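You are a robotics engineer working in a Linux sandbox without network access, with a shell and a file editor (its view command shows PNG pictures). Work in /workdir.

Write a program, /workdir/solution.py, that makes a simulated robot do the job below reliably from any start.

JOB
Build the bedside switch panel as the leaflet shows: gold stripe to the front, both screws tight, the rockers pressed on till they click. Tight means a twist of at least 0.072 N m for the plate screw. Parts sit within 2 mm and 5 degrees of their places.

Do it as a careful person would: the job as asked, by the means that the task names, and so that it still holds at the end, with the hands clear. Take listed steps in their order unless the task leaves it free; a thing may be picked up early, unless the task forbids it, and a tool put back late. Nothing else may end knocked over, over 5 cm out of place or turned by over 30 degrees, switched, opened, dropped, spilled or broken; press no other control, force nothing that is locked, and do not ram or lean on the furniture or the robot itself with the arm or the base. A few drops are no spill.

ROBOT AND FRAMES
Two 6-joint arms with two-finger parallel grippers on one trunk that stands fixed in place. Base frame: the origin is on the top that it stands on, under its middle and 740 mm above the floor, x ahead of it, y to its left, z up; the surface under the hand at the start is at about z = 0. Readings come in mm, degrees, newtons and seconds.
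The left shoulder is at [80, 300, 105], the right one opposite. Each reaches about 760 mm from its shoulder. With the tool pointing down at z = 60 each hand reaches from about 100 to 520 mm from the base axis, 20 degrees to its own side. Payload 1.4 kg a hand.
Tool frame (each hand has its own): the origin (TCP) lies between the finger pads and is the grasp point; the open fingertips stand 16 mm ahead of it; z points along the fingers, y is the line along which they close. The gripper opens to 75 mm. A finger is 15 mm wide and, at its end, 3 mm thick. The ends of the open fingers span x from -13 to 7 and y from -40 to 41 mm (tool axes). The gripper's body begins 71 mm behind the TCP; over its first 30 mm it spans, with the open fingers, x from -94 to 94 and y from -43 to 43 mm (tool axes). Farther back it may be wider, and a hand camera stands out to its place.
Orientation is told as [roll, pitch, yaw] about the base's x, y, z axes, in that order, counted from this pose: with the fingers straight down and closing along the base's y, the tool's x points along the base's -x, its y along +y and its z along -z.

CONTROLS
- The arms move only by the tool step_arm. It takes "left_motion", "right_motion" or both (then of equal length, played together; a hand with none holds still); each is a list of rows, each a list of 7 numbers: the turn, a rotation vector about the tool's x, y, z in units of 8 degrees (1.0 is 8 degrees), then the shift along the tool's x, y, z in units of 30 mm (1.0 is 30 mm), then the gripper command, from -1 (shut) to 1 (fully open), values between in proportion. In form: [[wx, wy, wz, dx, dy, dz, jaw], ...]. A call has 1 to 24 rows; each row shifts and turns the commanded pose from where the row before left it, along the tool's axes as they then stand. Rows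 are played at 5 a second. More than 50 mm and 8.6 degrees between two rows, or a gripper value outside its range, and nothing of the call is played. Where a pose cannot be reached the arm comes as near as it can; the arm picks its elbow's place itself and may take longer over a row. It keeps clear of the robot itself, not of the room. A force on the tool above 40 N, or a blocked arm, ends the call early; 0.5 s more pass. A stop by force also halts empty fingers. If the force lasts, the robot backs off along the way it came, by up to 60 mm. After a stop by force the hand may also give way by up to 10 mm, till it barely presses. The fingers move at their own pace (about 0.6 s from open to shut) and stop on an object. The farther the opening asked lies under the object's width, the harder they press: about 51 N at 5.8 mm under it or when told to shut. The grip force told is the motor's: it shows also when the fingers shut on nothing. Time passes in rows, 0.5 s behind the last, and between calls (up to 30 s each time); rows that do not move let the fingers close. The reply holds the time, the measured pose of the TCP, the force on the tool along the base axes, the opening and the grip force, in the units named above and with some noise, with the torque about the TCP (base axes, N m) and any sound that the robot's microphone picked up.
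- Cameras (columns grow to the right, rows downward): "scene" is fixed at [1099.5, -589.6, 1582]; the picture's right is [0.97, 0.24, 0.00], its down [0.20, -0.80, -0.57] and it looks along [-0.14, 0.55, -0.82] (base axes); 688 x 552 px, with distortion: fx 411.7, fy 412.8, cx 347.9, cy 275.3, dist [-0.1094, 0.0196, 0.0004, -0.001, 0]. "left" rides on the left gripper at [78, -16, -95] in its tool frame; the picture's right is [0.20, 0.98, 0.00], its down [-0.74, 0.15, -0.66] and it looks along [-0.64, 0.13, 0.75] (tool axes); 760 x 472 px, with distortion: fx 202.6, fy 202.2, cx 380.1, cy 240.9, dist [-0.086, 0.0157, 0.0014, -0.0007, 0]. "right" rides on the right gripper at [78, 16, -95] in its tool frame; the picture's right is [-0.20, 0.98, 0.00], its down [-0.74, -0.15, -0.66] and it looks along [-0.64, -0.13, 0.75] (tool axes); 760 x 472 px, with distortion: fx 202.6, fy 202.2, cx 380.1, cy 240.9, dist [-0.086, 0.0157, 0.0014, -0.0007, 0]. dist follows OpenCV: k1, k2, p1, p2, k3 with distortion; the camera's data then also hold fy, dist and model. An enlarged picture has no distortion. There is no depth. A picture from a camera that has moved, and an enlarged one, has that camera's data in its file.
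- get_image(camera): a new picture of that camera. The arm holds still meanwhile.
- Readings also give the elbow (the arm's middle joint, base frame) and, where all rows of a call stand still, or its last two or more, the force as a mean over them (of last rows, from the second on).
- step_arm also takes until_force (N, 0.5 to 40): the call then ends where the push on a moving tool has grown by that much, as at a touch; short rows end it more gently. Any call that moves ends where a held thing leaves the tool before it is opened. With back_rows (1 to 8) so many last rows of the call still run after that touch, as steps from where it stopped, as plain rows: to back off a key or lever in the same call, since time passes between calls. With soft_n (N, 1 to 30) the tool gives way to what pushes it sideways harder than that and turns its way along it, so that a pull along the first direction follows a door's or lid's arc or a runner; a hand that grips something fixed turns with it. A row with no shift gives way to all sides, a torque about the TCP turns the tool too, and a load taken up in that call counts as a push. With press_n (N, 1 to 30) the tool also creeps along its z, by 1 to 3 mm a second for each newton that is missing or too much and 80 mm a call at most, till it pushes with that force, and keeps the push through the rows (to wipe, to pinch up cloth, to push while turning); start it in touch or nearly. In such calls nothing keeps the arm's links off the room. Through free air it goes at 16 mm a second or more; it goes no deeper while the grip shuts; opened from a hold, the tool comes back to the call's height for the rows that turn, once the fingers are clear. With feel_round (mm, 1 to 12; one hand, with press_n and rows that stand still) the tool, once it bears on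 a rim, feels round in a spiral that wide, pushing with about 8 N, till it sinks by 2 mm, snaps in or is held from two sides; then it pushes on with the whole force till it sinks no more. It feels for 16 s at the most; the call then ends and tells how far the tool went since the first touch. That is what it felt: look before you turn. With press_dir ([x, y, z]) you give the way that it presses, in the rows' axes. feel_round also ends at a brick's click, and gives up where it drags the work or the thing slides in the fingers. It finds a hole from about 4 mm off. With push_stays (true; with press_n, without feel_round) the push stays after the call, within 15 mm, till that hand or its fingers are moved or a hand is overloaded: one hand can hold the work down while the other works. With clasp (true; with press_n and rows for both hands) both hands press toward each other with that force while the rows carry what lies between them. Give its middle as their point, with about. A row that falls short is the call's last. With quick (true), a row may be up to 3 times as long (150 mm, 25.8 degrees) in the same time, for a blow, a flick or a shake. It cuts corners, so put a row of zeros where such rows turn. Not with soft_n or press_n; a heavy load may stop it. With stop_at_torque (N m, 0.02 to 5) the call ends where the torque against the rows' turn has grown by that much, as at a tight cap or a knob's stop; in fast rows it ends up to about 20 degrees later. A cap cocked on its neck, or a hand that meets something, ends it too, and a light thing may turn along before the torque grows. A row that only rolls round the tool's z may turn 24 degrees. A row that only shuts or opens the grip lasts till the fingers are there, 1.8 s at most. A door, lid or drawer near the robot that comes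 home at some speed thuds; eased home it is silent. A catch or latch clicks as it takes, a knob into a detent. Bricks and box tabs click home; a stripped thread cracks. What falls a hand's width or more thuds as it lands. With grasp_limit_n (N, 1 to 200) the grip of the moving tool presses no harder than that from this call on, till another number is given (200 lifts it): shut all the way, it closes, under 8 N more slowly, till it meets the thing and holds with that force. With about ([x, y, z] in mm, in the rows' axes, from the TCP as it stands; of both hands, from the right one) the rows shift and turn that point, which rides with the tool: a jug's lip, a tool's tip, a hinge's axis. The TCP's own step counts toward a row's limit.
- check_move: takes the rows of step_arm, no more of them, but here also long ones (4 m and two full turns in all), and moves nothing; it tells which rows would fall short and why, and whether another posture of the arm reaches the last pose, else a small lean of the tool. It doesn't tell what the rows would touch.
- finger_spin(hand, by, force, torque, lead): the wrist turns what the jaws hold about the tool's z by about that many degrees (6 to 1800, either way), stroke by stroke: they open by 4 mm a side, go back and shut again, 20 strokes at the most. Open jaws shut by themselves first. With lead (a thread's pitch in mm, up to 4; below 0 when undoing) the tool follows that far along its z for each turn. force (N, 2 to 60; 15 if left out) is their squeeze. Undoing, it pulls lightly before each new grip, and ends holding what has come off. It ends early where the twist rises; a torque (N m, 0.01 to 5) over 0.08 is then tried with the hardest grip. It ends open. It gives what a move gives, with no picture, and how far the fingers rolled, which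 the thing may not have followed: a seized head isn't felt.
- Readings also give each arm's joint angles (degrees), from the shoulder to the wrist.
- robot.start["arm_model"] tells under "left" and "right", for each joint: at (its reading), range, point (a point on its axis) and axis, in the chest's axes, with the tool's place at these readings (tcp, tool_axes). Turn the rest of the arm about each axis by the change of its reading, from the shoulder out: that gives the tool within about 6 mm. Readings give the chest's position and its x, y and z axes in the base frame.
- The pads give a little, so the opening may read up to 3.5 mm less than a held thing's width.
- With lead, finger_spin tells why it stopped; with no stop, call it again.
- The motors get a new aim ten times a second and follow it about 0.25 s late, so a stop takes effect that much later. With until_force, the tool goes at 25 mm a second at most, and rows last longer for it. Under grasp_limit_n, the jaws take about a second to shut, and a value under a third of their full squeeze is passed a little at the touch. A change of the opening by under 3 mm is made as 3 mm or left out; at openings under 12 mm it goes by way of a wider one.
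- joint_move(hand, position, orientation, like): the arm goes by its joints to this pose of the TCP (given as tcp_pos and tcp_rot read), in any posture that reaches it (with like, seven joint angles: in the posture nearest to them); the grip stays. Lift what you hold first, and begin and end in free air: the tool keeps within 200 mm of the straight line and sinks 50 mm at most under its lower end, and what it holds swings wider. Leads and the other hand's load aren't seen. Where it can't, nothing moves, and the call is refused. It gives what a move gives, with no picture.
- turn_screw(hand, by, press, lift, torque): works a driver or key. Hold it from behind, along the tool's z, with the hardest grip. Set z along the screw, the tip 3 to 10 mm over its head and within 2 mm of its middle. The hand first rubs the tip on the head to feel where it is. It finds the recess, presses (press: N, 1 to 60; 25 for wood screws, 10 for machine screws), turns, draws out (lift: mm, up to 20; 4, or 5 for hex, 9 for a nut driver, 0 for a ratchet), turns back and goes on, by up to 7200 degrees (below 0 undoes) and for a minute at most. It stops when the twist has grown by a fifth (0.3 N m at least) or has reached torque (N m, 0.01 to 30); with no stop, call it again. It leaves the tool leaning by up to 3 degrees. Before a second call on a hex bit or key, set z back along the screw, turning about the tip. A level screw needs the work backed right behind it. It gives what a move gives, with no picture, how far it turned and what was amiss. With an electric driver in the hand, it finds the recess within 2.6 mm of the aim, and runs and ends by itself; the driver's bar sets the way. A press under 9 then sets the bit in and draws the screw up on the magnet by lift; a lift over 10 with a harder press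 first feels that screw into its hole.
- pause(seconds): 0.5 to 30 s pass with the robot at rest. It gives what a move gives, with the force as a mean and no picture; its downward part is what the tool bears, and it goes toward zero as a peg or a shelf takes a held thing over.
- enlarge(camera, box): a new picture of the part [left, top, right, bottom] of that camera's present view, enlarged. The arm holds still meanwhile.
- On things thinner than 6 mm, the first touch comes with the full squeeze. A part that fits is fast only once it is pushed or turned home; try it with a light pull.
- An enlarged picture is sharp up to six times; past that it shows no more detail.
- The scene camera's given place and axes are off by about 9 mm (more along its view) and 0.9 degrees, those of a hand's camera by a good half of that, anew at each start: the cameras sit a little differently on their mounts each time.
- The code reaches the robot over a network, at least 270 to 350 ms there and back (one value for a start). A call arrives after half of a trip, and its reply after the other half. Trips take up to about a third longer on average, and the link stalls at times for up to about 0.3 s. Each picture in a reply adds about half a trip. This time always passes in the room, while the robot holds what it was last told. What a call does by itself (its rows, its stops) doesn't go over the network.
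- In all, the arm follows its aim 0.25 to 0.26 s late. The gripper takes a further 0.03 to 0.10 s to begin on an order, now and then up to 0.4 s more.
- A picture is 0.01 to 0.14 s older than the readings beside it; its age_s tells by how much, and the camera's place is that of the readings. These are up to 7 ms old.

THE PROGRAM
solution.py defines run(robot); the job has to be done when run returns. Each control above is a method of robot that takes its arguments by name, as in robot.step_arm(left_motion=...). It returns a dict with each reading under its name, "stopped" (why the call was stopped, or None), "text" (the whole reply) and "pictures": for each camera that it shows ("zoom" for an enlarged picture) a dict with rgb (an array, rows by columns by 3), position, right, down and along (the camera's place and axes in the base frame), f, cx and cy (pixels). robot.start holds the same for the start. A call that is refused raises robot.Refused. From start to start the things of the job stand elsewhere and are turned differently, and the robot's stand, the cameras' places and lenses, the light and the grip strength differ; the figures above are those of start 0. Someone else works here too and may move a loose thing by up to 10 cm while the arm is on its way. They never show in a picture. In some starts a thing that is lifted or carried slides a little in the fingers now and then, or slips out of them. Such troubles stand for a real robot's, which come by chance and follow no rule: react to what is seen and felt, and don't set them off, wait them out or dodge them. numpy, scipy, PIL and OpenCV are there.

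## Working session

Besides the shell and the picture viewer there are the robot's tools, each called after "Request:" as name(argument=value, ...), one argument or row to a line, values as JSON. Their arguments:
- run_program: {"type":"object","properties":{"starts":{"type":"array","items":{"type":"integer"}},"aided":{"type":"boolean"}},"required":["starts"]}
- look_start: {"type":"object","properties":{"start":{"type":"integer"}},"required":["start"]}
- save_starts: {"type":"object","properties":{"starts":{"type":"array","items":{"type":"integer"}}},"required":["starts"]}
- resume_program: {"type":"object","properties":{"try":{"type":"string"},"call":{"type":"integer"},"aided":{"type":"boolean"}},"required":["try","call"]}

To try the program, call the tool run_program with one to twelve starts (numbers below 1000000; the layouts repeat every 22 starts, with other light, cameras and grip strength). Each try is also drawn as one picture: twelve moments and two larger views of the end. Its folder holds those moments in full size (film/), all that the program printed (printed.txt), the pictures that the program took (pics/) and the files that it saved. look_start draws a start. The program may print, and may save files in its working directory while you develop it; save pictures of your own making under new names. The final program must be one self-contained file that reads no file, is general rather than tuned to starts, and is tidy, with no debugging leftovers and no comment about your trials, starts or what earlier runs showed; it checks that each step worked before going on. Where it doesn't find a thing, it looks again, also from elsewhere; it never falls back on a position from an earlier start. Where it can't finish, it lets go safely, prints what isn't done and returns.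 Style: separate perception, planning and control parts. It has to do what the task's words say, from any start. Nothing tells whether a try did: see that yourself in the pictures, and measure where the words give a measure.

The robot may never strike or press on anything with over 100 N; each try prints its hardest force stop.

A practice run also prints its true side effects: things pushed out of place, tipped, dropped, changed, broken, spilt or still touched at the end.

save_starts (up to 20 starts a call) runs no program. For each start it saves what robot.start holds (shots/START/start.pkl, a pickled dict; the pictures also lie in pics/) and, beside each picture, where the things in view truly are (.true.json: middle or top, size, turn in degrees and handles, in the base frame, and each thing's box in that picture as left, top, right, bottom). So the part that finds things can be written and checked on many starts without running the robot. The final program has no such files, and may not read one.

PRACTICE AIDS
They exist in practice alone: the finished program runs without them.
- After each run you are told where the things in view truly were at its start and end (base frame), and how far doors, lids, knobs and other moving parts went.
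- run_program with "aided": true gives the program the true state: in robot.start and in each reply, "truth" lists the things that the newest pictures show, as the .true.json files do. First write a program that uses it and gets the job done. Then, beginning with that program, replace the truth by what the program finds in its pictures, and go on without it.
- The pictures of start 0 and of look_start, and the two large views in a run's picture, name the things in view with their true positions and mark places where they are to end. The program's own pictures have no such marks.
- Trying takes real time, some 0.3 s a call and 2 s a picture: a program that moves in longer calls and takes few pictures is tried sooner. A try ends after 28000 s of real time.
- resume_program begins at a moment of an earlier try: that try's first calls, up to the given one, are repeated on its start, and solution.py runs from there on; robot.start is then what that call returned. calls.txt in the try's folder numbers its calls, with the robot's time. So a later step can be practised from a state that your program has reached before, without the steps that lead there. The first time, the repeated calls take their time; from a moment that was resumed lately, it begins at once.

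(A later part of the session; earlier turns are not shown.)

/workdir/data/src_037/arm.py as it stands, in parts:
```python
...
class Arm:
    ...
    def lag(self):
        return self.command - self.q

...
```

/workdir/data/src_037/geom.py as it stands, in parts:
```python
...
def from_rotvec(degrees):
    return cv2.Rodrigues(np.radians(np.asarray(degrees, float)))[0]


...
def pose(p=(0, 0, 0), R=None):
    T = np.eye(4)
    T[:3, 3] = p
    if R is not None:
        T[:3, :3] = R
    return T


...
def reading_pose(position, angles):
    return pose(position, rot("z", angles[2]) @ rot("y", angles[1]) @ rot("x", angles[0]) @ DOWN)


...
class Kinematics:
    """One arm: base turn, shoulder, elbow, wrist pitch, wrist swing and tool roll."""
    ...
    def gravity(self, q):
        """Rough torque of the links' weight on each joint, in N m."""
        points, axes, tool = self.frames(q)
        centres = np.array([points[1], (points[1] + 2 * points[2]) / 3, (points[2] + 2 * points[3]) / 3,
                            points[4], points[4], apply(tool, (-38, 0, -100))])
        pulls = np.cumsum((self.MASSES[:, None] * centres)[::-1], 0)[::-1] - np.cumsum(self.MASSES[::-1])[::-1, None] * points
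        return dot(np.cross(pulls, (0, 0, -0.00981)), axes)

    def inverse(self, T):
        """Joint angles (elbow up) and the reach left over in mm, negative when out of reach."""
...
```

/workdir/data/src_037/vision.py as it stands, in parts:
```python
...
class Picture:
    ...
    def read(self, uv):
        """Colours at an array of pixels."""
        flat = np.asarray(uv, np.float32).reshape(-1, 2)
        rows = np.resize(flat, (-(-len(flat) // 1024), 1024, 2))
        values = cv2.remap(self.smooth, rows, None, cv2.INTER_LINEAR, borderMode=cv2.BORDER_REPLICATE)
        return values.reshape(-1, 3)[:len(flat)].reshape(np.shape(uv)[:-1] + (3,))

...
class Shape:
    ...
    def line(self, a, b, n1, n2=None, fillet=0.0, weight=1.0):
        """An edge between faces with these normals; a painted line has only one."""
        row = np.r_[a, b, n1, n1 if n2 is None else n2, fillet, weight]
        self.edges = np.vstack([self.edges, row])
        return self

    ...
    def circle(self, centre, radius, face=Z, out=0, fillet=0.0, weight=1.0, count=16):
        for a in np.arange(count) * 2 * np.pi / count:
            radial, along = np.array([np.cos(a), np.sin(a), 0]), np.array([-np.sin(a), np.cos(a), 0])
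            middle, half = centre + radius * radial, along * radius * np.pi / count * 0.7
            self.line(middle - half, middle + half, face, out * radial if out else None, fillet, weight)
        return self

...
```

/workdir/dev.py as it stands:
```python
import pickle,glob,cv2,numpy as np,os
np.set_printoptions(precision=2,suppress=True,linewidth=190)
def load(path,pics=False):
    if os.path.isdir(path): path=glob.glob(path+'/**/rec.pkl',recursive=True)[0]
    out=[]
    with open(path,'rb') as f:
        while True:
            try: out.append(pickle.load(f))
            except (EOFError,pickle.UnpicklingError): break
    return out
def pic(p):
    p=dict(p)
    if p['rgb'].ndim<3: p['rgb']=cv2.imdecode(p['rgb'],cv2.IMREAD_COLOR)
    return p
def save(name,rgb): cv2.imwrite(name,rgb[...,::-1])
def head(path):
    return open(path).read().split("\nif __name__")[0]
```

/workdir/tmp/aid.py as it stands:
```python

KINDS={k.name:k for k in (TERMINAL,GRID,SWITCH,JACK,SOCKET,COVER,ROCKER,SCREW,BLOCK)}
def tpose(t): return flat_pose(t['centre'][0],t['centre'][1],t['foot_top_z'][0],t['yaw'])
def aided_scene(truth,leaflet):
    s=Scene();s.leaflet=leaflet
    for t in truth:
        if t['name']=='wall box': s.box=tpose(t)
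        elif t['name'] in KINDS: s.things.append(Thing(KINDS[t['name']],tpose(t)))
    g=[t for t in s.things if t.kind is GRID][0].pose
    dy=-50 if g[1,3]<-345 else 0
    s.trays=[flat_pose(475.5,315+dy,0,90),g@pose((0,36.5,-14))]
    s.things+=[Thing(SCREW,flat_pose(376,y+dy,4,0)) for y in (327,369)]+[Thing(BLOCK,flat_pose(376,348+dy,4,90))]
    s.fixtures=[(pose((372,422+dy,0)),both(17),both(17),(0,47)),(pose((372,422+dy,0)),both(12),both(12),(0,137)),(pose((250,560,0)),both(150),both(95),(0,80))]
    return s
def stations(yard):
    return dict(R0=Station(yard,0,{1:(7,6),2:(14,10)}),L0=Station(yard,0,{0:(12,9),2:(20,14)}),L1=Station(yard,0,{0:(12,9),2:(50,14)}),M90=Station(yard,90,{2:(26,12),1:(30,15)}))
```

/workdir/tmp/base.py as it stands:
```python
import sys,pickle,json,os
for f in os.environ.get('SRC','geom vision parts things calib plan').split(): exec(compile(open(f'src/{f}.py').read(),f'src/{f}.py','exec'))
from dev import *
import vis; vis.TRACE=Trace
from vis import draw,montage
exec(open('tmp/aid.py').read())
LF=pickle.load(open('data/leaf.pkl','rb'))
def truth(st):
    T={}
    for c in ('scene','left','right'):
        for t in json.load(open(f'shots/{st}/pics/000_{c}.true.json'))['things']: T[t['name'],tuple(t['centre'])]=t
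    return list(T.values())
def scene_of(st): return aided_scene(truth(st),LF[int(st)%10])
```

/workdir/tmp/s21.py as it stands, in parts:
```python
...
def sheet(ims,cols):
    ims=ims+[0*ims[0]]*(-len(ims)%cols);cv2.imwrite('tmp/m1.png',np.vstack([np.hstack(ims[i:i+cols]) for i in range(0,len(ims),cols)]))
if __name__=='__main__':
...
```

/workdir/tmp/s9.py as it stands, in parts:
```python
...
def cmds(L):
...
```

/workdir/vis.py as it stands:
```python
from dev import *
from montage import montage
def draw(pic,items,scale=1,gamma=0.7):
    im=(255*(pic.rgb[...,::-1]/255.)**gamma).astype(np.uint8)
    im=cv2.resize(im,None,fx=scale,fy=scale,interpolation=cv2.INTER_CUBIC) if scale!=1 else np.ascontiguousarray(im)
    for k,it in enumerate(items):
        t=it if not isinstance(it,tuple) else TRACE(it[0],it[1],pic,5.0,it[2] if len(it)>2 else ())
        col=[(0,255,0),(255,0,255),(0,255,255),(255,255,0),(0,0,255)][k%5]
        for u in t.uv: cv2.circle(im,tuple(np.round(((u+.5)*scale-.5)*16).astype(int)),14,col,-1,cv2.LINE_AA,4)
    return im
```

```bash
cd /workdir && cat > tmp/j0.py <<'EOF'
"""integrate rows -> commanded joints per row; data/cmds.pkl[run][side]=list of dict(n,q0,c0,C,q,w,stop,t)"""
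import sys,os,glob
os.environ['SRC']='geom'
exec(open('tmp/base.py').read())
out={}
for run in sorted(glob.glob('runs/03[67]_start*')):
    L=load(run);K={s:Kinematics(s) for s in('left','right')};cmd={};q={};R={s:[] for s in K};notes=[]
    if len(L)<100: continue
    for n,name,kw,r,w in L:
        if name.startswith('note:'):
            notes.append((n,name[5:],kw.get('kind')));continue
        if 'left_tcp_pos' not in r: continue
        T={s:reading_pose(r[s+'_tcp_pos'],r[s+'_tcp_rot']) for s in K};now={s:K[s].inverse(T[s])[0] for s in K}
        if name=='joint_move':
            cmd={s:None for s in K};cmd[kw['hand']]=reading_pose(kw['position'],kw['orientation'])
        elif name=='step_arm':
            s='left' if 'left_motion' in kw else 'right';bad=bool(r.get('stopped')) or 'out of reach' in r['text']
            if cmd.get(s) is not None:
                c0=K[s].inverse(cmd[s])[0];C=[]
                for row in kw[s+'_motion']:
                    row=np.array(row);cmd[s]=cmd[s]@pose(row[3:6]*30,from_rotvec(row[:3]*8));C.append(K[s].inverse(cmd[s])[0])
                R[s].append(dict(n=n,q0=q[s],c0=c0,C=np.array(C),q=now[s],w=r[s+'_width'],stop=bad,t=r['time_s'],f=r[s+'_wrist_force'],z=T[s][2,3],ja=r[s+'_joint angles']))
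            if bad: cmd={k:None for k in K};cmd[s]=T[s] if r.get('stopped') else None
        q=now
    out[run[5:]]=R,notes
pickle.dump(out,open('data/cmds.pkl','wb'))
EOF
./py tmp/j0.py; cat > tmp/j1.py <<'EOF'
import pickle,sys,numpy as np
D=pickle.load(open('data/cmds.pkl','rb'));R,N=D[sys.argv[1]]
f=lambda v:' '.join(f'{x:5.2f}' for x in v)
for d in R['left']:
    if int(sys.argv[2])<=d['n']<=int(sys.argv[3]): print(d['n'],f"{len(d['C']):2d}",'dq',f(d['q']-d['q0']),'| lag',f(d['C'][-1]-d['q']),f"z {d['z']:.1f}",' '.join(x[1] for x in N if x[0] in(d['n'],)))
EOF
./py tmp/j1.py 037_start99 1114 1128; ./py tmp/j1.py 037_start108 1028 1070
```

```text
Traceback (most recent call last):
  File "/workdir/tmp/j0.py", line 4, in <module>
    exec(open('tmp/base.py').read())
    ~~~~^^^^^^^^^^^^^^^^^^^^^^^^^^^^
  File "<string>", line 4, in <module>
NameError: name 'Trace' is not defined. Did you mean: 'True'?
Traceback (most recent call last):
  File "/workdir/tmp/j1.py", line 2, in <module>
    D=pickle.load(open('data/cmds.pkl','rb'));R,N=D[sys.argv[1]]
                  ~~~~^^^^^^^^^^^^^^^^^^^^^^
FileNotFoundError: [Errno 2] No such file or directory: 'data/cmds.pkl'
Traceback (most recent call last):
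  File "/workdir/tmp/j1.py", line 2, in <module>
    D=pickle.load(open('data/cmds.pkl','rb'));R,N=D[sys.argv[1]]
                  ~~~~^^^^^^^^^^^^^^^^^^^^^^
FileNotFoundError: [Errno 2] No such file or directory: 'data/cmds.pkl'
```

```bash
cd /workdir && sed -i "s/os.environ\['SRC'\]='geom'/os.environ['SRC']='geom vision parts things calib'/" tmp/j0.py && ./py tmp/j0.py; ./py tmp/j1.py 037_start99 1114 1128; ./py tmp/j1.py 037_start108 1028 1060
```

```text
1114 21 dq  8.86 -21.84 27.17 -16.34 -2.56 102.87 | lag  0.61  2.55 -1.43  0.22 -1.16  0.68 z 94.8 
1116  3 dq -0.32  0.39 -0.07 -0.15 -0.06 -0.83 | lag -0.10  2.68 -3.65  2.23 -1.13 -0.99 z 92.3 
1117  4 dq  0.36  0.43 -0.01 -2.42 -0.01 -0.26 | lag  0.42  2.30 -1.44  0.17 -1.12 -0.73 z 91.3 land
1118  4 dq -0.34 -0.00 -0.74  2.57  0.03 -0.11 | lag -0.12  2.25 -2.90  2.07 -1.15 -0.62 z 92.8 
1119  5 dq  0.32 -0.64  4.76 -3.26 -0.20  0.26 | lag  0.55  2.19 -0.70 -0.95 -0.94  0.82 z 75.7 land
1120  5 dq  0.01  0.18 -4.05  2.89 -0.02  0.20 | lag  0.49  2.72 -3.60  2.44 -0.92  0.61 z 93.2 
1121  5 dq -0.01  1.44 -0.01 -1.88  0.50 -0.03 | lag  0.62  2.38 -2.84  0.24  0.38  0.63 z 83.3 land
1122  4 dq  0.08 -0.16  0.17  1.44 -0.17 -0.22 | lag  0.42  1.43 -3.76  2.88 -1.26 -0.84 z 82.5 
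1123  3 dq  0.09  0.07 -0.01 -1.95 -0.04  0.56 | lag  0.62  1.91 -2.02  0.32 -1.17  0.56 z 83.8 land
1125  4 dq -0.37 -1.01  2.88 -0.44 -0.32 -0.56 | lag -0.26 -0.49 -1.13  0.76 -1.11 -0.90 z 77.0 
1126  3 dq  0.03 -0.21  0.57 -0.51  0.16 -0.07 | lag  0.03  0.95 -0.18  1.38  0.31  0.02 z 75.9 
1127  6 dq  0.08 -0.69  1.42 -1.55  0.11  0.04 | lag  0.09  2.69 -0.29  2.29  0.90 -0.05 z 75.0 
1128 19 dq  0.86 11.96 -21.42 19.47  1.73  0.81 | lag  0.47  3.93 -3.65  2.02  1.00  0.86 z 76.3 
1028  4 dq  0.01  0.53  1.03 -1.68 -0.28 -0.07 | lag -0.41  1.70 -0.02 -0.49 -1.00 -1.00 z 84.5 land
1030  3 dq -0.02 -0.85  2.58 -2.08 -0.06 -0.02 | lag -0.38 -0.76  0.16 -0.74 -1.02 -0.94 z 78.7 
1031  3 dq  0.06 -0.04  0.20 -0.13  0.10  0.06 | lag -0.16  1.12 -0.12  0.17  0.11 -0.34 z 78.0 
1032  6 dq  0.13  0.07 -0.04 -0.17 -0.05  0.03 | lag -0.14  2.14  0.64 -1.21  0.46 -0.22 z 77.7 
1033  6 dq  0.10 -0.07  0.10 -0.18 -0.04  0.11 | lag -0.08  2.26  0.42 -1.54  0.24 -0.21 z 77.7 
1034  6 dq  0.01  0.05 -0.10 -0.10 -0.04  0.11 | lag  0.05  2.13  0.54 -1.94  0.02 -0.14 z 77.8 
1035 17 dq  0.58 10.29 -15.23 14.17  1.56  1.06 | lag  0.22  3.07 -1.23 -0.28  1.06  0.13 z 78.6 
1036  4 dq -0.05 -0.12  0.23 -0.23 -0.04 -0.05 | lag -0.05  2.46  0.39 -1.14  0.81 -0.22 z 78.4 
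1037  2 dq  0.01 -0.14  0.03  0.15 -0.13  0.01 | lag -0.11  0.47 -0.34  0.10 -0.02 -0.24 z 79.4 insert
1038  8 dq -0.58 -9.71 11.42 -10.13 -1.28 -1.07 | lag -0.69 -1.29  0.20 -0.64 -1.10 -1.13 z 91.5 
1039  4 dq -0.04 -0.17  2.34 -2.31 -0.16 -0.23 | lag -0.64 -1.06 -0.00 -0.59 -0.94 -0.89 z 82.4 land
1040  5 dq -0.04 -0.14 -2.11  2.25 -0.00 -0.04 | lag -0.62 -0.92 -1.95  0.89 -0.94 -0.85 z 92.6 
1041  4 dq -0.11  0.78 -0.13 -1.59 -0.13 -0.01 | lag -0.69  1.80 -1.14 -0.52 -0.81 -1.04 z 87.8 land
1042  4 dq -0.02 -0.81  0.03  1.33  0.19 -0.13 | lag -0.46 -0.99 -1.85  1.14  0.66 -0.80 z 93.0 
1043  4 dq -0.22  0.23  2.15 -2.06  0.18 -0.13 | lag -0.59  1.85  0.03 -0.58  0.48 -0.92 z 82.0 land
1044  5 dq  0.35 -0.09 -2.53  2.50 -0.26  0.58 | lag  0.13 -1.13 -1.48  0.69 -0.92  0.23 z 93.9 
1045  4 dq -0.29  0.82  1.57 -2.20  0.01 -0.40 | lag -0.56  1.61 -0.09 -0.31 -0.93 -1.00 z 81.6 land
1047  3 dq  0.25 -0.84  1.86 -1.42  0.19  0.24 | lag  0.17 -0.76  0.14 -0.61  0.56  0.43 z 78.7 
1048  3 dq  0.01 -0.01  0.16 -0.06 -0.04  0.02 | lag -0.11  1.08 -0.09  0.06  0.25 -0.30 z 78.1 
1049  6 dq  0.04  0.12 -0.05 -0.16  0.05  0.04 | lag -0.06  2.09  0.65 -1.24  0.38 -0.23 z 77.5 
1050  6 dq -0.01  0.03 -0.06 -0.01 -0.09 -0.00 | lag  0.03  2.17  0.57 -1.73  0.29 -0.10 z 77.6 
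1051  6 dq -0.01 -0.01  0.01 -0.56 -0.18  0.20 | lag  0.06  2.19  0.41 -1.51  0.15 -0.22 z 77.6 
1052 18 dq  0.62 10.01 -14.89 13.92  1.58  0.72 | lag  0.29  3.31 -1.59  0.35  1.20  0.42 z 78.3 
1053  4 dq -0.06 -0.04  0.08 -0.18 -0.04 -0.05 | lag -0.04  2.38  0.54 -1.17  0.82 -0.22 z 78.1 
1054  2 dq -0.00 -0.03 -0.22  0.30 -0.13 -0.00 | lag -0.10  0.34 -0.10 -0.10 -0.02 -0.23 z 79.4 insert
1055  8 dq  3.59 -4.50  3.48 -2.26  8.20  4.15 | lag  0.34 -1.32 -0.08 -0.42  0.83  0.33 z 89.6 
1056  4 dq  0.14 -0.24  2.46 -2.49  0.15 -0.06 | lag  0.14 -1.14 -0.22 -0.20  0.72 -1.00 z 80.2 land
1057  5 dq -0.23  0.20 -2.44  2.55  0.16 -0.23 | lag -0.32  1.72 -2.04  0.95  0.55 -0.70 z 89.7 
1058  4 dq  0.27  0.62  0.82 -1.10 -0.42  0.27 | lag  0.16  1.57  0.07 -0.77 -0.72  0.31 z 82.1 land
1059  4 dq -0.32 -0.44 -1.67  1.59  0.30  0.08 | lag -0.27 -1.48 -1.20  0.46  0.68  0.23 z 92.1 
1060  4 dq  0.35  0.91  1.00 -1.46  0.20 -0.25 | lag  0.08  1.54 -0.06 -0.54  0.48 -0.95 z 81.6 land
```

```bash
cd /workdir && cat > tmp/j2.py <<'EOF'
import sys,os
os.environ['SRC']='geom vision parts things calib'
exec(open('tmp/base.py').read())
D=pickle.load(open('data/cmds.pkl','rb'));K=Kinematics('left')
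FR=np.array([[0.4, 0.42, 0.45, 0.85, 0.8, 0.85], [0, 0.115, 0.11, 0, 0, 0]])
runs=sys.argv[1:];W,H=1500,200;img=np.full((H*len(runs),W,3),255,np.uint8);col=[(0,0,0),(0,0,255),(0,160,0),(255,0,0),(200,0,200),(0,180,220)]
for k,run in enumerate(runs):
    R,N=D[run];y=lambda v:int(k*H+H/2-v*30)
    for v in(-2,-1,0,1,2): cv2.line(img,(0,y(v)),(W,y(v)),(200,200,200) if v else (90,90,90),1)
    cv2.putText(img,run,(5,k*H+15),0,.5,(0,0,0),1);prev=None
    for d in R['left']:
        if prev is None or np.abs(d['c0']-prev).max()>1e-6: cv2.line(img,(d['n'],k*H),(d['n'],k*H+H),(170,170,170),1)
        prev=d['C'][-1]
        if len(d['C'])<4 or d['stop'] or d['z']<88: continue
        C=np.vstack([d['c0'],d['C']]);last=C[-1]-C[-5];band=FR[0]+FR[1]*np.abs(K.gravity(d['q']));lag=C[-1]-d['q']
        for j in(1,2,3):
            st=np.diff(C[-5:,j])
            if abs(last[j])>1.5 and (st*np.sign(last[j])>-.02).all() and abs(d['q'][j]-d['q0'][j])>1.5:
                e=lag[j]-np.sign(last[j])*band[j];cv2.circle(img,(d['n'],y(np.clip(e,-3.2,3.2))),2,col[j],-1 if last[j]>0 else 1)
cv2.imwrite('tmp/m1.png',img)
EOF
./py tmp/j2.py 037_start99 037_start108 037_start91 036_start79 037_start90
```

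```text
(no output)
```

View /workdir/tmp/m1.png

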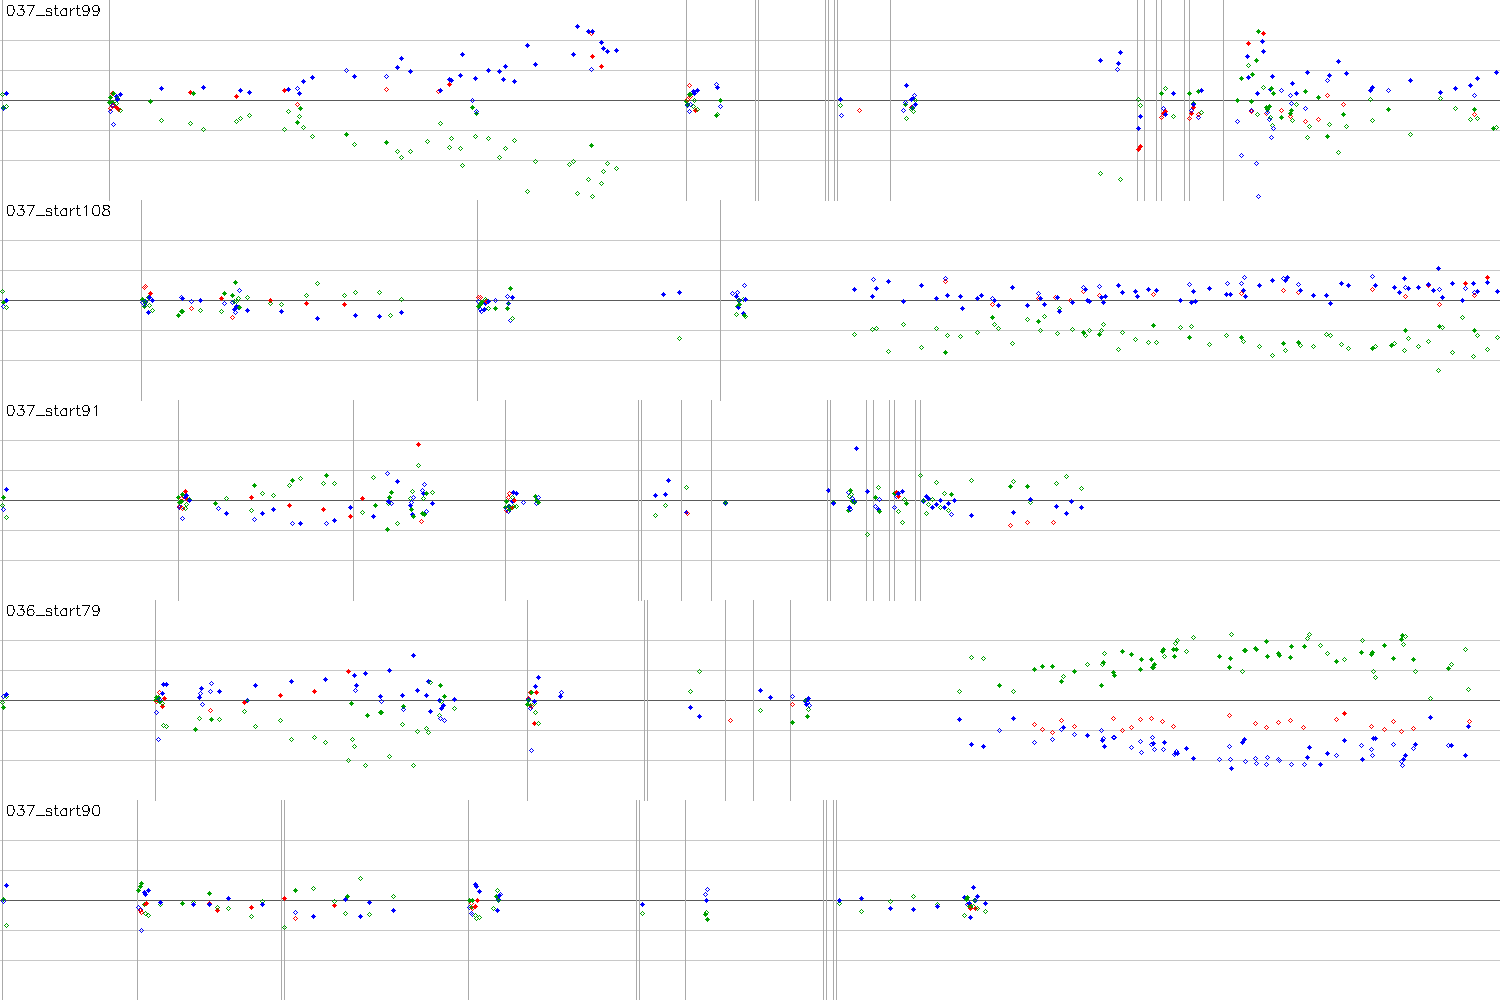

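```bash
cd /workdir; wc -l src/*.py; cat src/arm.py
```

```text
   277 src/arm.py
   149 src/bench.py
   245 src/build.py
   185 src/calib.py
    42 src/devlog.py
   116 src/find.py
   179 src/geom.py
    93 src/job.py
   152 src/parts.py
   105 src/plan.py
   234 src/plan2.py
   119 src/plan3.py
   220 src/screw.py
   184 src/survey.py
   190 src/things.py
   340 src/vision.py
  2830 total


# ======================================================================================
# Control: one arm with its camera
# ======================================================================================


class Trouble(Exception):
    """A step did not go as it should."""


MISHAPS = Trouble, ArithmeticError, LookupError, RuntimeError, ValueError, cv2.error
MISHAPS = (Exception,) #dev


class Shot:
    """Pictures taken from one posture of an arm."""

    def __init__(self, q, lag, pictures):
        self.q, self.lag, self.pictures, self.camera = q, lag, pictures, None


class Arm:
    """Moves in true poses: it allows for the calibration and leads each joint through its friction."""

    FRICTION = np.array([[0.4, 0.42, 0.45, 0.85, 0.8, 0.85], [0, 0.115, 0.11, 0, 0, 0]])  # degrees, and more for each N m
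    STIFFNESS = np.radians([80.0, 80.0, 80.0, 10.0, 10.0, 10.0])
    LEAST_STEP = np.array([0.08, 0.08, 0.15, 0.05, 0.07, 0.12])

    def __init__(self, robot, side):
        self.robot, self.side = robot, side
        self.kinematics = Kinematics(side)
        self.body, self.snaps, self.leant = Body(self.kinematics), 0, False
        self.note(robot.start)
        self.frame = Picture(robot.start["pictures"][side])
        self.calibration = Calibration(self.kinematics, inv(self.kinematics.forward(self.q)) @ self.frame.told)
        self.survey = Survey(self.calibration)
        self.command, self.in_step, self.opening = self.q, False, self.width
        self.trim = np.zeros((2, 6))
        self.taken, self.load, self.strain = None, NO_LOAD, np.zeros(6)

    def note(self, reply):
        def reading(name):
            return reply[f"{self.side}_{name}"]
        self.q = self.kinematics.inverse(reading_pose(reading("tcp_pos"), reading("tcp_rot")))[0]
        self.width, self.posture = reading("width"), list(reading("joint angles"))
        self.force = np.array(reading("wrist_force")) #dev
        self.time, self.stopped, text = reply["time_s"], reply.get("stopped"), reply.get("text", "")
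        self.fell_short = "out of reach" in text
        self.snaps += any("snap" in line or "click" in line for line in text.splitlines() if line.startswith("heard"))
        self.leant |= "leant on" in text

    @property
    def lag(self):
        return self.command - self.q

    @property
    def tool(self):
        return self.calibration.tool(self.q, self.lag)

    def leads(self, q):
        """How far the command must lead each joint to move it backward, and forward."""
        return self.trim + np.outer((-1, 1), self.FRICTION[0] + self.FRICTION[1] * np.abs(self.kinematics.gravity(q)))

    def margin(self, T):
        """Degrees left to the nearest limit at this pose, for the true joints and for their readings."""
        kinematics = self.kinematics
        return min(kinematics.margin(T), kinematics.margin(kinematics.forward(self.calibration.joints(T))))

    def joints(self, T):
        """The joint readings for a pose; where the arm doesn't reach so far, the tool leans about its fingertips."""
        tip = apply(T, TIP)
        across = unit(np.cross(tip - self.kinematics.base, Z))
        for lean in np.arange(0, 15, 0.5):
            leaning = pose(tip, from_rotvec(lean * across)) @ pose(-tip) @ T
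            (true, left), q = self.kinematics.inverse(leaning), self.calibration.joints(leaning)
            if max(true[3], q[3]) < Kinematics.HIGH[3] - 1 and left > 7:
                break
        return q

    def clearance(self, T, obstacles, width, load=None, pad=0.0):
        return self.body.clearance(self.kinematics.inverse(T)[0], width, obstacles, self.load if load is None else load, pad)

    def reaches(self, T, obstacles, width, rise=0.0, spare=0.0, load=None):
        """Whether the tool can stand at T, and `rise` above it, with some room to spare."""
        poses = [shifted(T, dz * Z) for dz in {0.0, rise}]
        return (all(self.kinematics.margin(T) > 2 + spare and self.margin(T) > 2 + spare for T in poses)
                and all(self.clearance(T, obstacles, width, load) > spare for T in poses))

    # ---- pictures

    def aim(self, shot):
        """Place a shot's pictures by the present calibration."""
        tool = self.calibration.tool(shot.q, shot.lag)
        shot.camera = tool @ self.calibration.lens
        for picture in shot.pictures:
            picture.pose, picture.hidden_by = shot.camera, [(hand_shape(max(self.width, 0)), tool)]
        return shot

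    def look(self, *regions):
        """One picture for each region: an enlargement round its points, or the whole view for None."""
        pictures = []
        self.frame.pose = self.tool @ self.calibration.lens
        for points in regions:
            if points is None:
                data = self.robot.get_image(camera=self.side)["pictures"][self.side]
            else:
                uv = self.frame.project(points)
                low = np.clip(uv.min(0) - 3, 0, self.frame.size - 40)
                high = np.clip(uv.max(0) + 3, low + 40, self.frame.size)
                data = self.robot.enlarge(camera=self.side, box=[int(v) for v in (*low, *high)])["pictures"]["zoom"]
            pictures.append(Picture(data))
        self.q = self.kinematics.inverse(pictures[-1].told @ inv(self.calibration.mount))[0]
        return self.aim(Shot(self.q, self.lag, pictures))

    # ---- commands

    def resume(self):
        """Make the commanded pose known again; the hand must be in free air."""
        if not self.in_step:
            self.command, self.in_step = np.clip(self.q, Kinematics.LOW + 2, Kinematics.HIGH - 2), True
            T = self.kinematics.forward(self.command)
            try:
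                self.note(self.robot.joint_move(hand=self.side, position=T[:3, 3].tolist(),
                                                orientation=reading_angles(T).tolist(), like=self.posture))
            except self.robot.Refused:
                self.command, self.in_step = self.q, False

    def send(self, commands, **options):
        """Play commanded joint angles, one row each or as many as their step needs. False if it was stopped."""
        rows, last = [], self.command
        for q in np.clip(commands, Kinematics.LOW + 1, Kinematics.HIGH - 1):
            a, b = self.kinematics.forward(last), self.kinematics.forward(q)
            v = twist(inv(a) @ b)
            count = int(max(np.linalg.norm(v[:3]) / 46, np.linalg.norm(v[3:]) / 8.2)) + 1
            for i in range(count):
                v = twist(inv(blend(a, b, i / count)) @ blend(a, b, (i + 1) / count))
                rows.append([*(v[3:] / 8).tolist(), *(v[:3] / 30).tolist(), float(np.clip(self.opening / 37.5 - 1, -1, 1))])
            last = q
        for part in np.array_split(np.array(rows), -(-len(rows) // 24)):
            self.note(self.robot.step_arm(**{f"{self.side}_motion": part.tolist()}, **options))
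            if self.stopped or self.fell_short:
                self.command, self.strain, self.in_step = self.q, np.zeros(6), False
                return False
        self.command = last
        return True

    def drive(self, path, speed, strains=None, **options):
        """Follow joint angles at about `speed` mm a row, slowing toward the end; `strains` lead them against a load."""
        loaded = strains is not None
        strains = np.broadcast_to(strains if loaded else 0.0, np.shape(path))
        path, strains = np.vstack([self.q, path]), np.vstack([strains[:1], strains])
        length = row_cost(self.kinematics, path)
        marks, step = [length[-1]], min(speed, 2.0)
        while marks[-1] > step:
            marks.append(marks[-1] - step)
            step = min(speed, 2.2 * step, max(marks[-1] / 1.6, 6.0))
        leads = self.leads(path[-1])
        lead = np.clip(self.lag - self.strain, *leads)
        at, commands, run, before = self.q.copy(), [], np.zeros(6), self.strain
        for i, mark in enumerate(marks[::-1]):
            q = np.array([np.interp(mark, length, column) for column in path.T])
            step = (q - at) * (np.abs(q - at) > self.LEAST_STEP)
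            lead = np.where(step == 0, lead, leads[(step > 0) * 1, range(6)])
            run = np.where(step * run < 0, step, run + step)
            at = np.where(np.abs(run) > self.LEAST_STEP, q, at)
            self.strain = np.array([np.interp(mark, length, column) for column in strains.T])
            fading = max(0.0, 1 - (i + 1) / min(3, len(marks)))
            commands.append(at + lead + self.strain + fading * (before - self.strain))
        done = self.send(commands + commands[-1:], **options)
        for j in np.flatnonzero((done and not loaded) & (np.abs(run) > 1.5)):
            way, excess = int(run[j] > 0), self.lag[j] - lead[j]
            self.trim[way, j] += 0.2 * excess * (abs(self.trim[way, j] + excess) < 0.7)
        return done

    def travel(self, T, obstacles, speed=36.0):
        """Go to a pose through free air."""
        def room(q, pad):
            return self.clearance(self.calibration.tool(q), obstacles, max(self.width, self.opening), pad=pad)

        for attempt in range(3):
            self.resume()
            way = next((way for pad in (9, 0) for way in free_ways(self.q, self.joints(T), room, pad)), None)
            if way is None:
                raise Trouble(f"the {self.side} arm has no free way")
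            if self.drive(way, speed):
                return
            if self.stopped:
                break
        raise Trouble(f"the {self.side} arm {self.stopped or 'falls short'}")

    def over(self, T, height):
        """The pose over T, by this height or as near to it as the arm reaches."""
        while height > 10 and self.margin(shifted(T, height * Z)) < 2.2:
            height -= 2
        return shifted(T, height * Z)

    def glide(self, T, speed=8.0, push=None, **options):
        """Go straight to a pose; `push` is a force to give on the way and the point of the tool that gives it."""
        here = self.calibration.tool(self.q)
        count = int(np.linalg.norm(T[:3, 3] - here[:3, 3]) / 8) + 2
        way = np.array([self.joints(blend(here, T, t)) for t in np.linspace(0, 1, count)])
        return self.drive(way[1:], speed, push and [self.bias(*push, q) for q in way[1:]], **options)

    def land(self, T, start, point, within):
        """Go from `start` to a pose in free air, and over again till a point of the tool is this close (sideways, in height)."""
        aim = T
        for attempt in range(4):
            self.glide(start, 12)
            self.resume()
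            self.glide(aim, 6)
            miss = self.miss(T, point)[:3]
            self.robot.note('land', miss=miss) #dev
            if np.hypot(*miss[:2]) < within[0] + 0.3 * attempt and abs(miss[2]) < within[1] + 0.3 * attempt:
                break
            aim = shifted(aim, 0.7 * miss)

    def miss(self, T, point):
        """Shift of a point of the tool, and turn, that are still to go."""
        here = self.tool
        return np.r_[apply(T, point) - apply(here, point), rotvec(T[:3, :3] @ here[:3, :3].T)]

    def jacobian(self, point, q=None):
        q = self.q if q is None else q
        pivots, axes, tool = self.kinematics.frames(q + self.calibration.error(q, self.lag))
        return turning(pivots, axes, apply(tool, point))

    def bias(self, load, point, q=None):
        """How far the command must lead the joints for a point of the tool to give this force (and moment, N mm)."""
        J = self.jacobian(point, q)
        return (J[:3] * 180 / np.pi).T @ load[:3] / 1000 / self.STIFFNESS + J[3:len(load)].T @ load[3:] / 1000 / self.STIFFNESS

    def give(self, direction):
        """Millimetres that the fingertips give way along a direction for each newton."""
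        return direction @ self.jacobian(TIP)[:3] @ self.bias(direction, TIP)

    def bear(self, forces, point):
        """Give these forces, one a row, with a point of the tool that is in touch or nearly."""
        strains, (back, forth) = [self.bias(np.array(force, float), point) for force in forces], self.leads(self.q)
        leads = [(forth + back) / 2 + (forth - back) / 2 * np.tanh(s / 0.7) for s in strains]
        self.strain = strains[-1]
        return self.send([self.q + s + lead for s, lead in zip(strains, leads)])

    def shove(self, way, directions, force, most, halt):
        """Take the fingertips through seven poses against a drag of about `force`, giving at `most` so much and halting
        halfway if asked. Returns the drag as felt, or None if they did not get there."""
        done = 0
        for stop in (3, 6, 6, 6) if halt else (6, 6, 6):
            path = [self.joints(T) for T in way[min(done, stop):stop + 1]]
            if not self.drive(path, 10, [self.bias(force * directions[stop], TIP, q) for q in path]):
                break
            short, done = self.miss(way[stop], TIP)[:3] @ directions[stop], stop + 1
            force = np.clip(force + 0.9 * short / self.give(directions[stop]), 0, most)
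            if stop == 6 and short < 2.5:
                return force
        return None

    def fingers(self, opening):
        self.opening = opening
        self.send([self.command] * 2)

    def take(self, thing):
        """Note that the fingers have just shut on a thing, and where."""
        self.taken = thing, self.tool, self.width

    @property
    def holding(self):
        return self.taken is not None and self.width > min(self.taken[2] - 1.5, 3)

    def carry(self, kind, held):
        self.load = np.c_[apply(held, kind.skin), np.full(len(kind.skin), 2.0)]

    def release(self, opening, rise=30):
        """Open the fingers and lift them clear."""
        self.fingers(min(opening, 75))
        self.taken, self.load = None, NO_LOAD
        self.glide(self.over(self.tool, rise), 12)
```

```bash
cd /workdir; cat tmp/j0.py; echo ------; cat tmp/j1.py; echo -----; cat tmp/j2.py; echo; cat src/devlog.py
```

```text
"""integrate rows -> commanded joints per row; data/cmds.pkl[run][side]=list of dict(n,q0,c0,C,q,w,stop,t)"""
import sys,os,glob
os.environ['SRC']='geom vision parts things calib'
exec(open('tmp/base.py').read())
out={}
for run in sorted(glob.glob('runs/03[67]_start*')):
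    L=load(run);K={s:Kinematics(s) for s in('left','right')};cmd={};q={};R={s:[] for s in K};notes=[]
    if len(L)<100: continue
    for n,name,kw,r,w in L:
        if name.startswith('note:'):
            notes.append((n,name[5:],kw.get('kind')));continue
        if 'left_tcp_pos' not in r: continue
        T={s:reading_pose(r[s+'_tcp_pos'],r[s+'_tcp_rot']) for s in K};now={s:K[s].inverse(T[s])[0] for s in K}
        if name=='joint_move':
            cmd={s:None for s in K};cmd[kw['hand']]=reading_pose(kw['position'],kw['orientation'])
        elif name=='step_arm':
            s='left' if 'left_motion' in kw else 'right';bad=bool(r.get('stopped')) or 'out of reach' in r['text']
            if cmd.get(s) is not None:
                c0=K[s].inverse(cmd[s])[0];C=[]
                for row in kw[s+'_motion']:
                    row=np.array(row);cmd[s]=cmd[s]@pose(row[3:6]*30,from_rotvec(row[:3]*8));C.append(K[s].inverse(cmd[s])[0])
                R[s].append(dict(n=n,q0=q[s],c0=c0,C=np.array(C),q=now[s],w=r[s+'_width'],stop=bad,t=r['time_s'],f=r[s+'_wrist_force'],z=T[s][2,3],ja=r[s+'_joint angles']))
            if bad: cmd={k:None for k in K};cmd[s]=T[s] if r.get('stopped') else None
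        q=now
    out[run[5:]]=R,notes
pickle.dump(out,open('data/cmds.pkl','wb'))
------
import pickle,sys,numpy as np
D=pickle.load(open('data/cmds.pkl','rb'));R,N=D[sys.argv[1]]
f=lambda v:' '.join(f'{x:5.2f}' for x in v)
for d in R['left']:
    if int(sys.argv[2])<=d['n']<=int(sys.argv[3]): print(d['n'],f"{len(d['C']):2d}",'dq',f(d['q']-d['q0']),'| lag',f(d['C'][-1]-d['q']),f"z {d['z']:.1f}",' '.join(x[1] for x in N if x[0] in(d['n'],)))
-----
import sys,os
os.environ['SRC']='geom vision parts things calib'
exec(open('tmp/base.py').read())
D=pickle.load(open('data/cmds.pkl','rb'));K=Kinematics('left')
FR=np.array([[0.4, 0.42, 0.45, 0.85, 0.8, 0.85], [0, 0.115, 0.11, 0, 0, 0]])
runs=sys.argv[1:];W,H=1500,200;img=np.full((H*len(runs),W,3),255,np.uint8);col=[(0,0,0),(0,0,255),(0,160,0),(255,0,0),(200,0,200),(0,180,220)]
for k,run in enumerate(runs):
    R,N=D[run];y=lambda v:int(k*H+H/2-v*30)
    for v in(-2,-1,0,1,2): cv2.line(img,(0,y(v)),(W,y(v)),(200,200,200) if v else (90,90,90),1)
    cv2.putText(img,run,(5,k*H+15),0,.5,(0,0,0),1);prev=None
    for d in R['left']:
        if prev is None or np.abs(d['c0']-prev).max()>1e-6: cv2.line(img,(d['n'],k*H),(d['n'],k*H+H),(170,170,170),1)
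        prev=d['C'][-1]
        if len(d['C'])<4 or d['stop'] or d['z']<88: continue
        C=np.vstack([d['c0'],d['C']]);last=C[-1]-C[-5];band=FR[0]+FR[1]*np.abs(K.gravity(d['q']));lag=C[-1]-d['q']
        for j in(1,2,3):
            st=np.diff(C[-5:,j])
            if abs(last[j])>1.5 and (st*np.sign(last[j])>-.02).all() and abs(d['q'][j]-d['q0'][j])>1.5:
                e=lag[j]-np.sign(last[j])*band[j];cv2.circle(img,(d['n'],y(np.clip(e,-3.2,3.2))),2,col[j],-1 if last[j]>0 else 1)
cv2.imwrite('tmp/m1.png',img)


import pickle as _pickle, os as _os, sys, time
class Rec:
    """dev: wraps the robot and records all replies"""
    def __init__(self, robot):
        self._r = robot; self.start = robot.start; self.Refused = robot.Refused; self.n = 0
        self._f = open('rec.pkl', 'wb'); self._save('start', {}, robot.start)
    def _save(self, name, kw, r):
        d = dict(r)
        if d.get('pictures'):
            d['pictures'] = {c: {k: (cv2.imencode('.png', v, [cv2.IMWRITE_PNG_COMPRESSION, 1])[1] if k == 'rgb' else v) for k, v in p.items()} for c, p in d['pictures'].items()}
        _pickle.dump((self.n, name, kw, d, time.time()), self._f); self._f.flush()
    def note(self, what, /, **kw):
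        _pickle.dump((self.n, 'note:' + what, kw, {}, time.time()), self._f); self._f.flush()
    def __getattr__(self, name):
        def call(**kw):
            self.n += 1
            if self.n > 1500: print('CAP'); raise KeyboardInterrupt
            r = self._last = getattr(self._r, name)(**kw)
            self._save(name, kw, r)
            return r
        return call
class _P(_pickle.Pickler):
    def persistent_id(self,o):
        if isinstance(o,Rec): return ('robot',)
        if isinstance(o,Kind): return ('kind',[k for k,v in globals().items() if v is o and k.isupper()][0])
        if isinstance(o,Grip):
            for k,v in globals().items():
                if isinstance(v,Kind) and k.isupper() and o in v.grips: return ('grip',k,v.grips.index(o))
        if isinstance(o,type) and globals().get(o.__name__) is o: return ('class',o.__name__)
def checkpoint(robot,*state):
    with open(f'ck_{robot.n}.pkl','wb') as f: _P(f).dump(state)
def restore(robot,data):
    import io
    class U(_pickle.Unpickler):
        def persistent_load(self,p):
            return robot if p[0]=='robot' else globals()[p[1]].grips[p[2]] if p[0]=='grip' else globals()[p[1]]
    return U(io.BytesIO(data)).load()

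def where(e):
    import traceback
    if not isinstance(e,Trouble): print('BUG',repr(e)[:200],[(f.name,f.lineno) for f in traceback.extract_tb(e.__traceback__)[-4:]])
```

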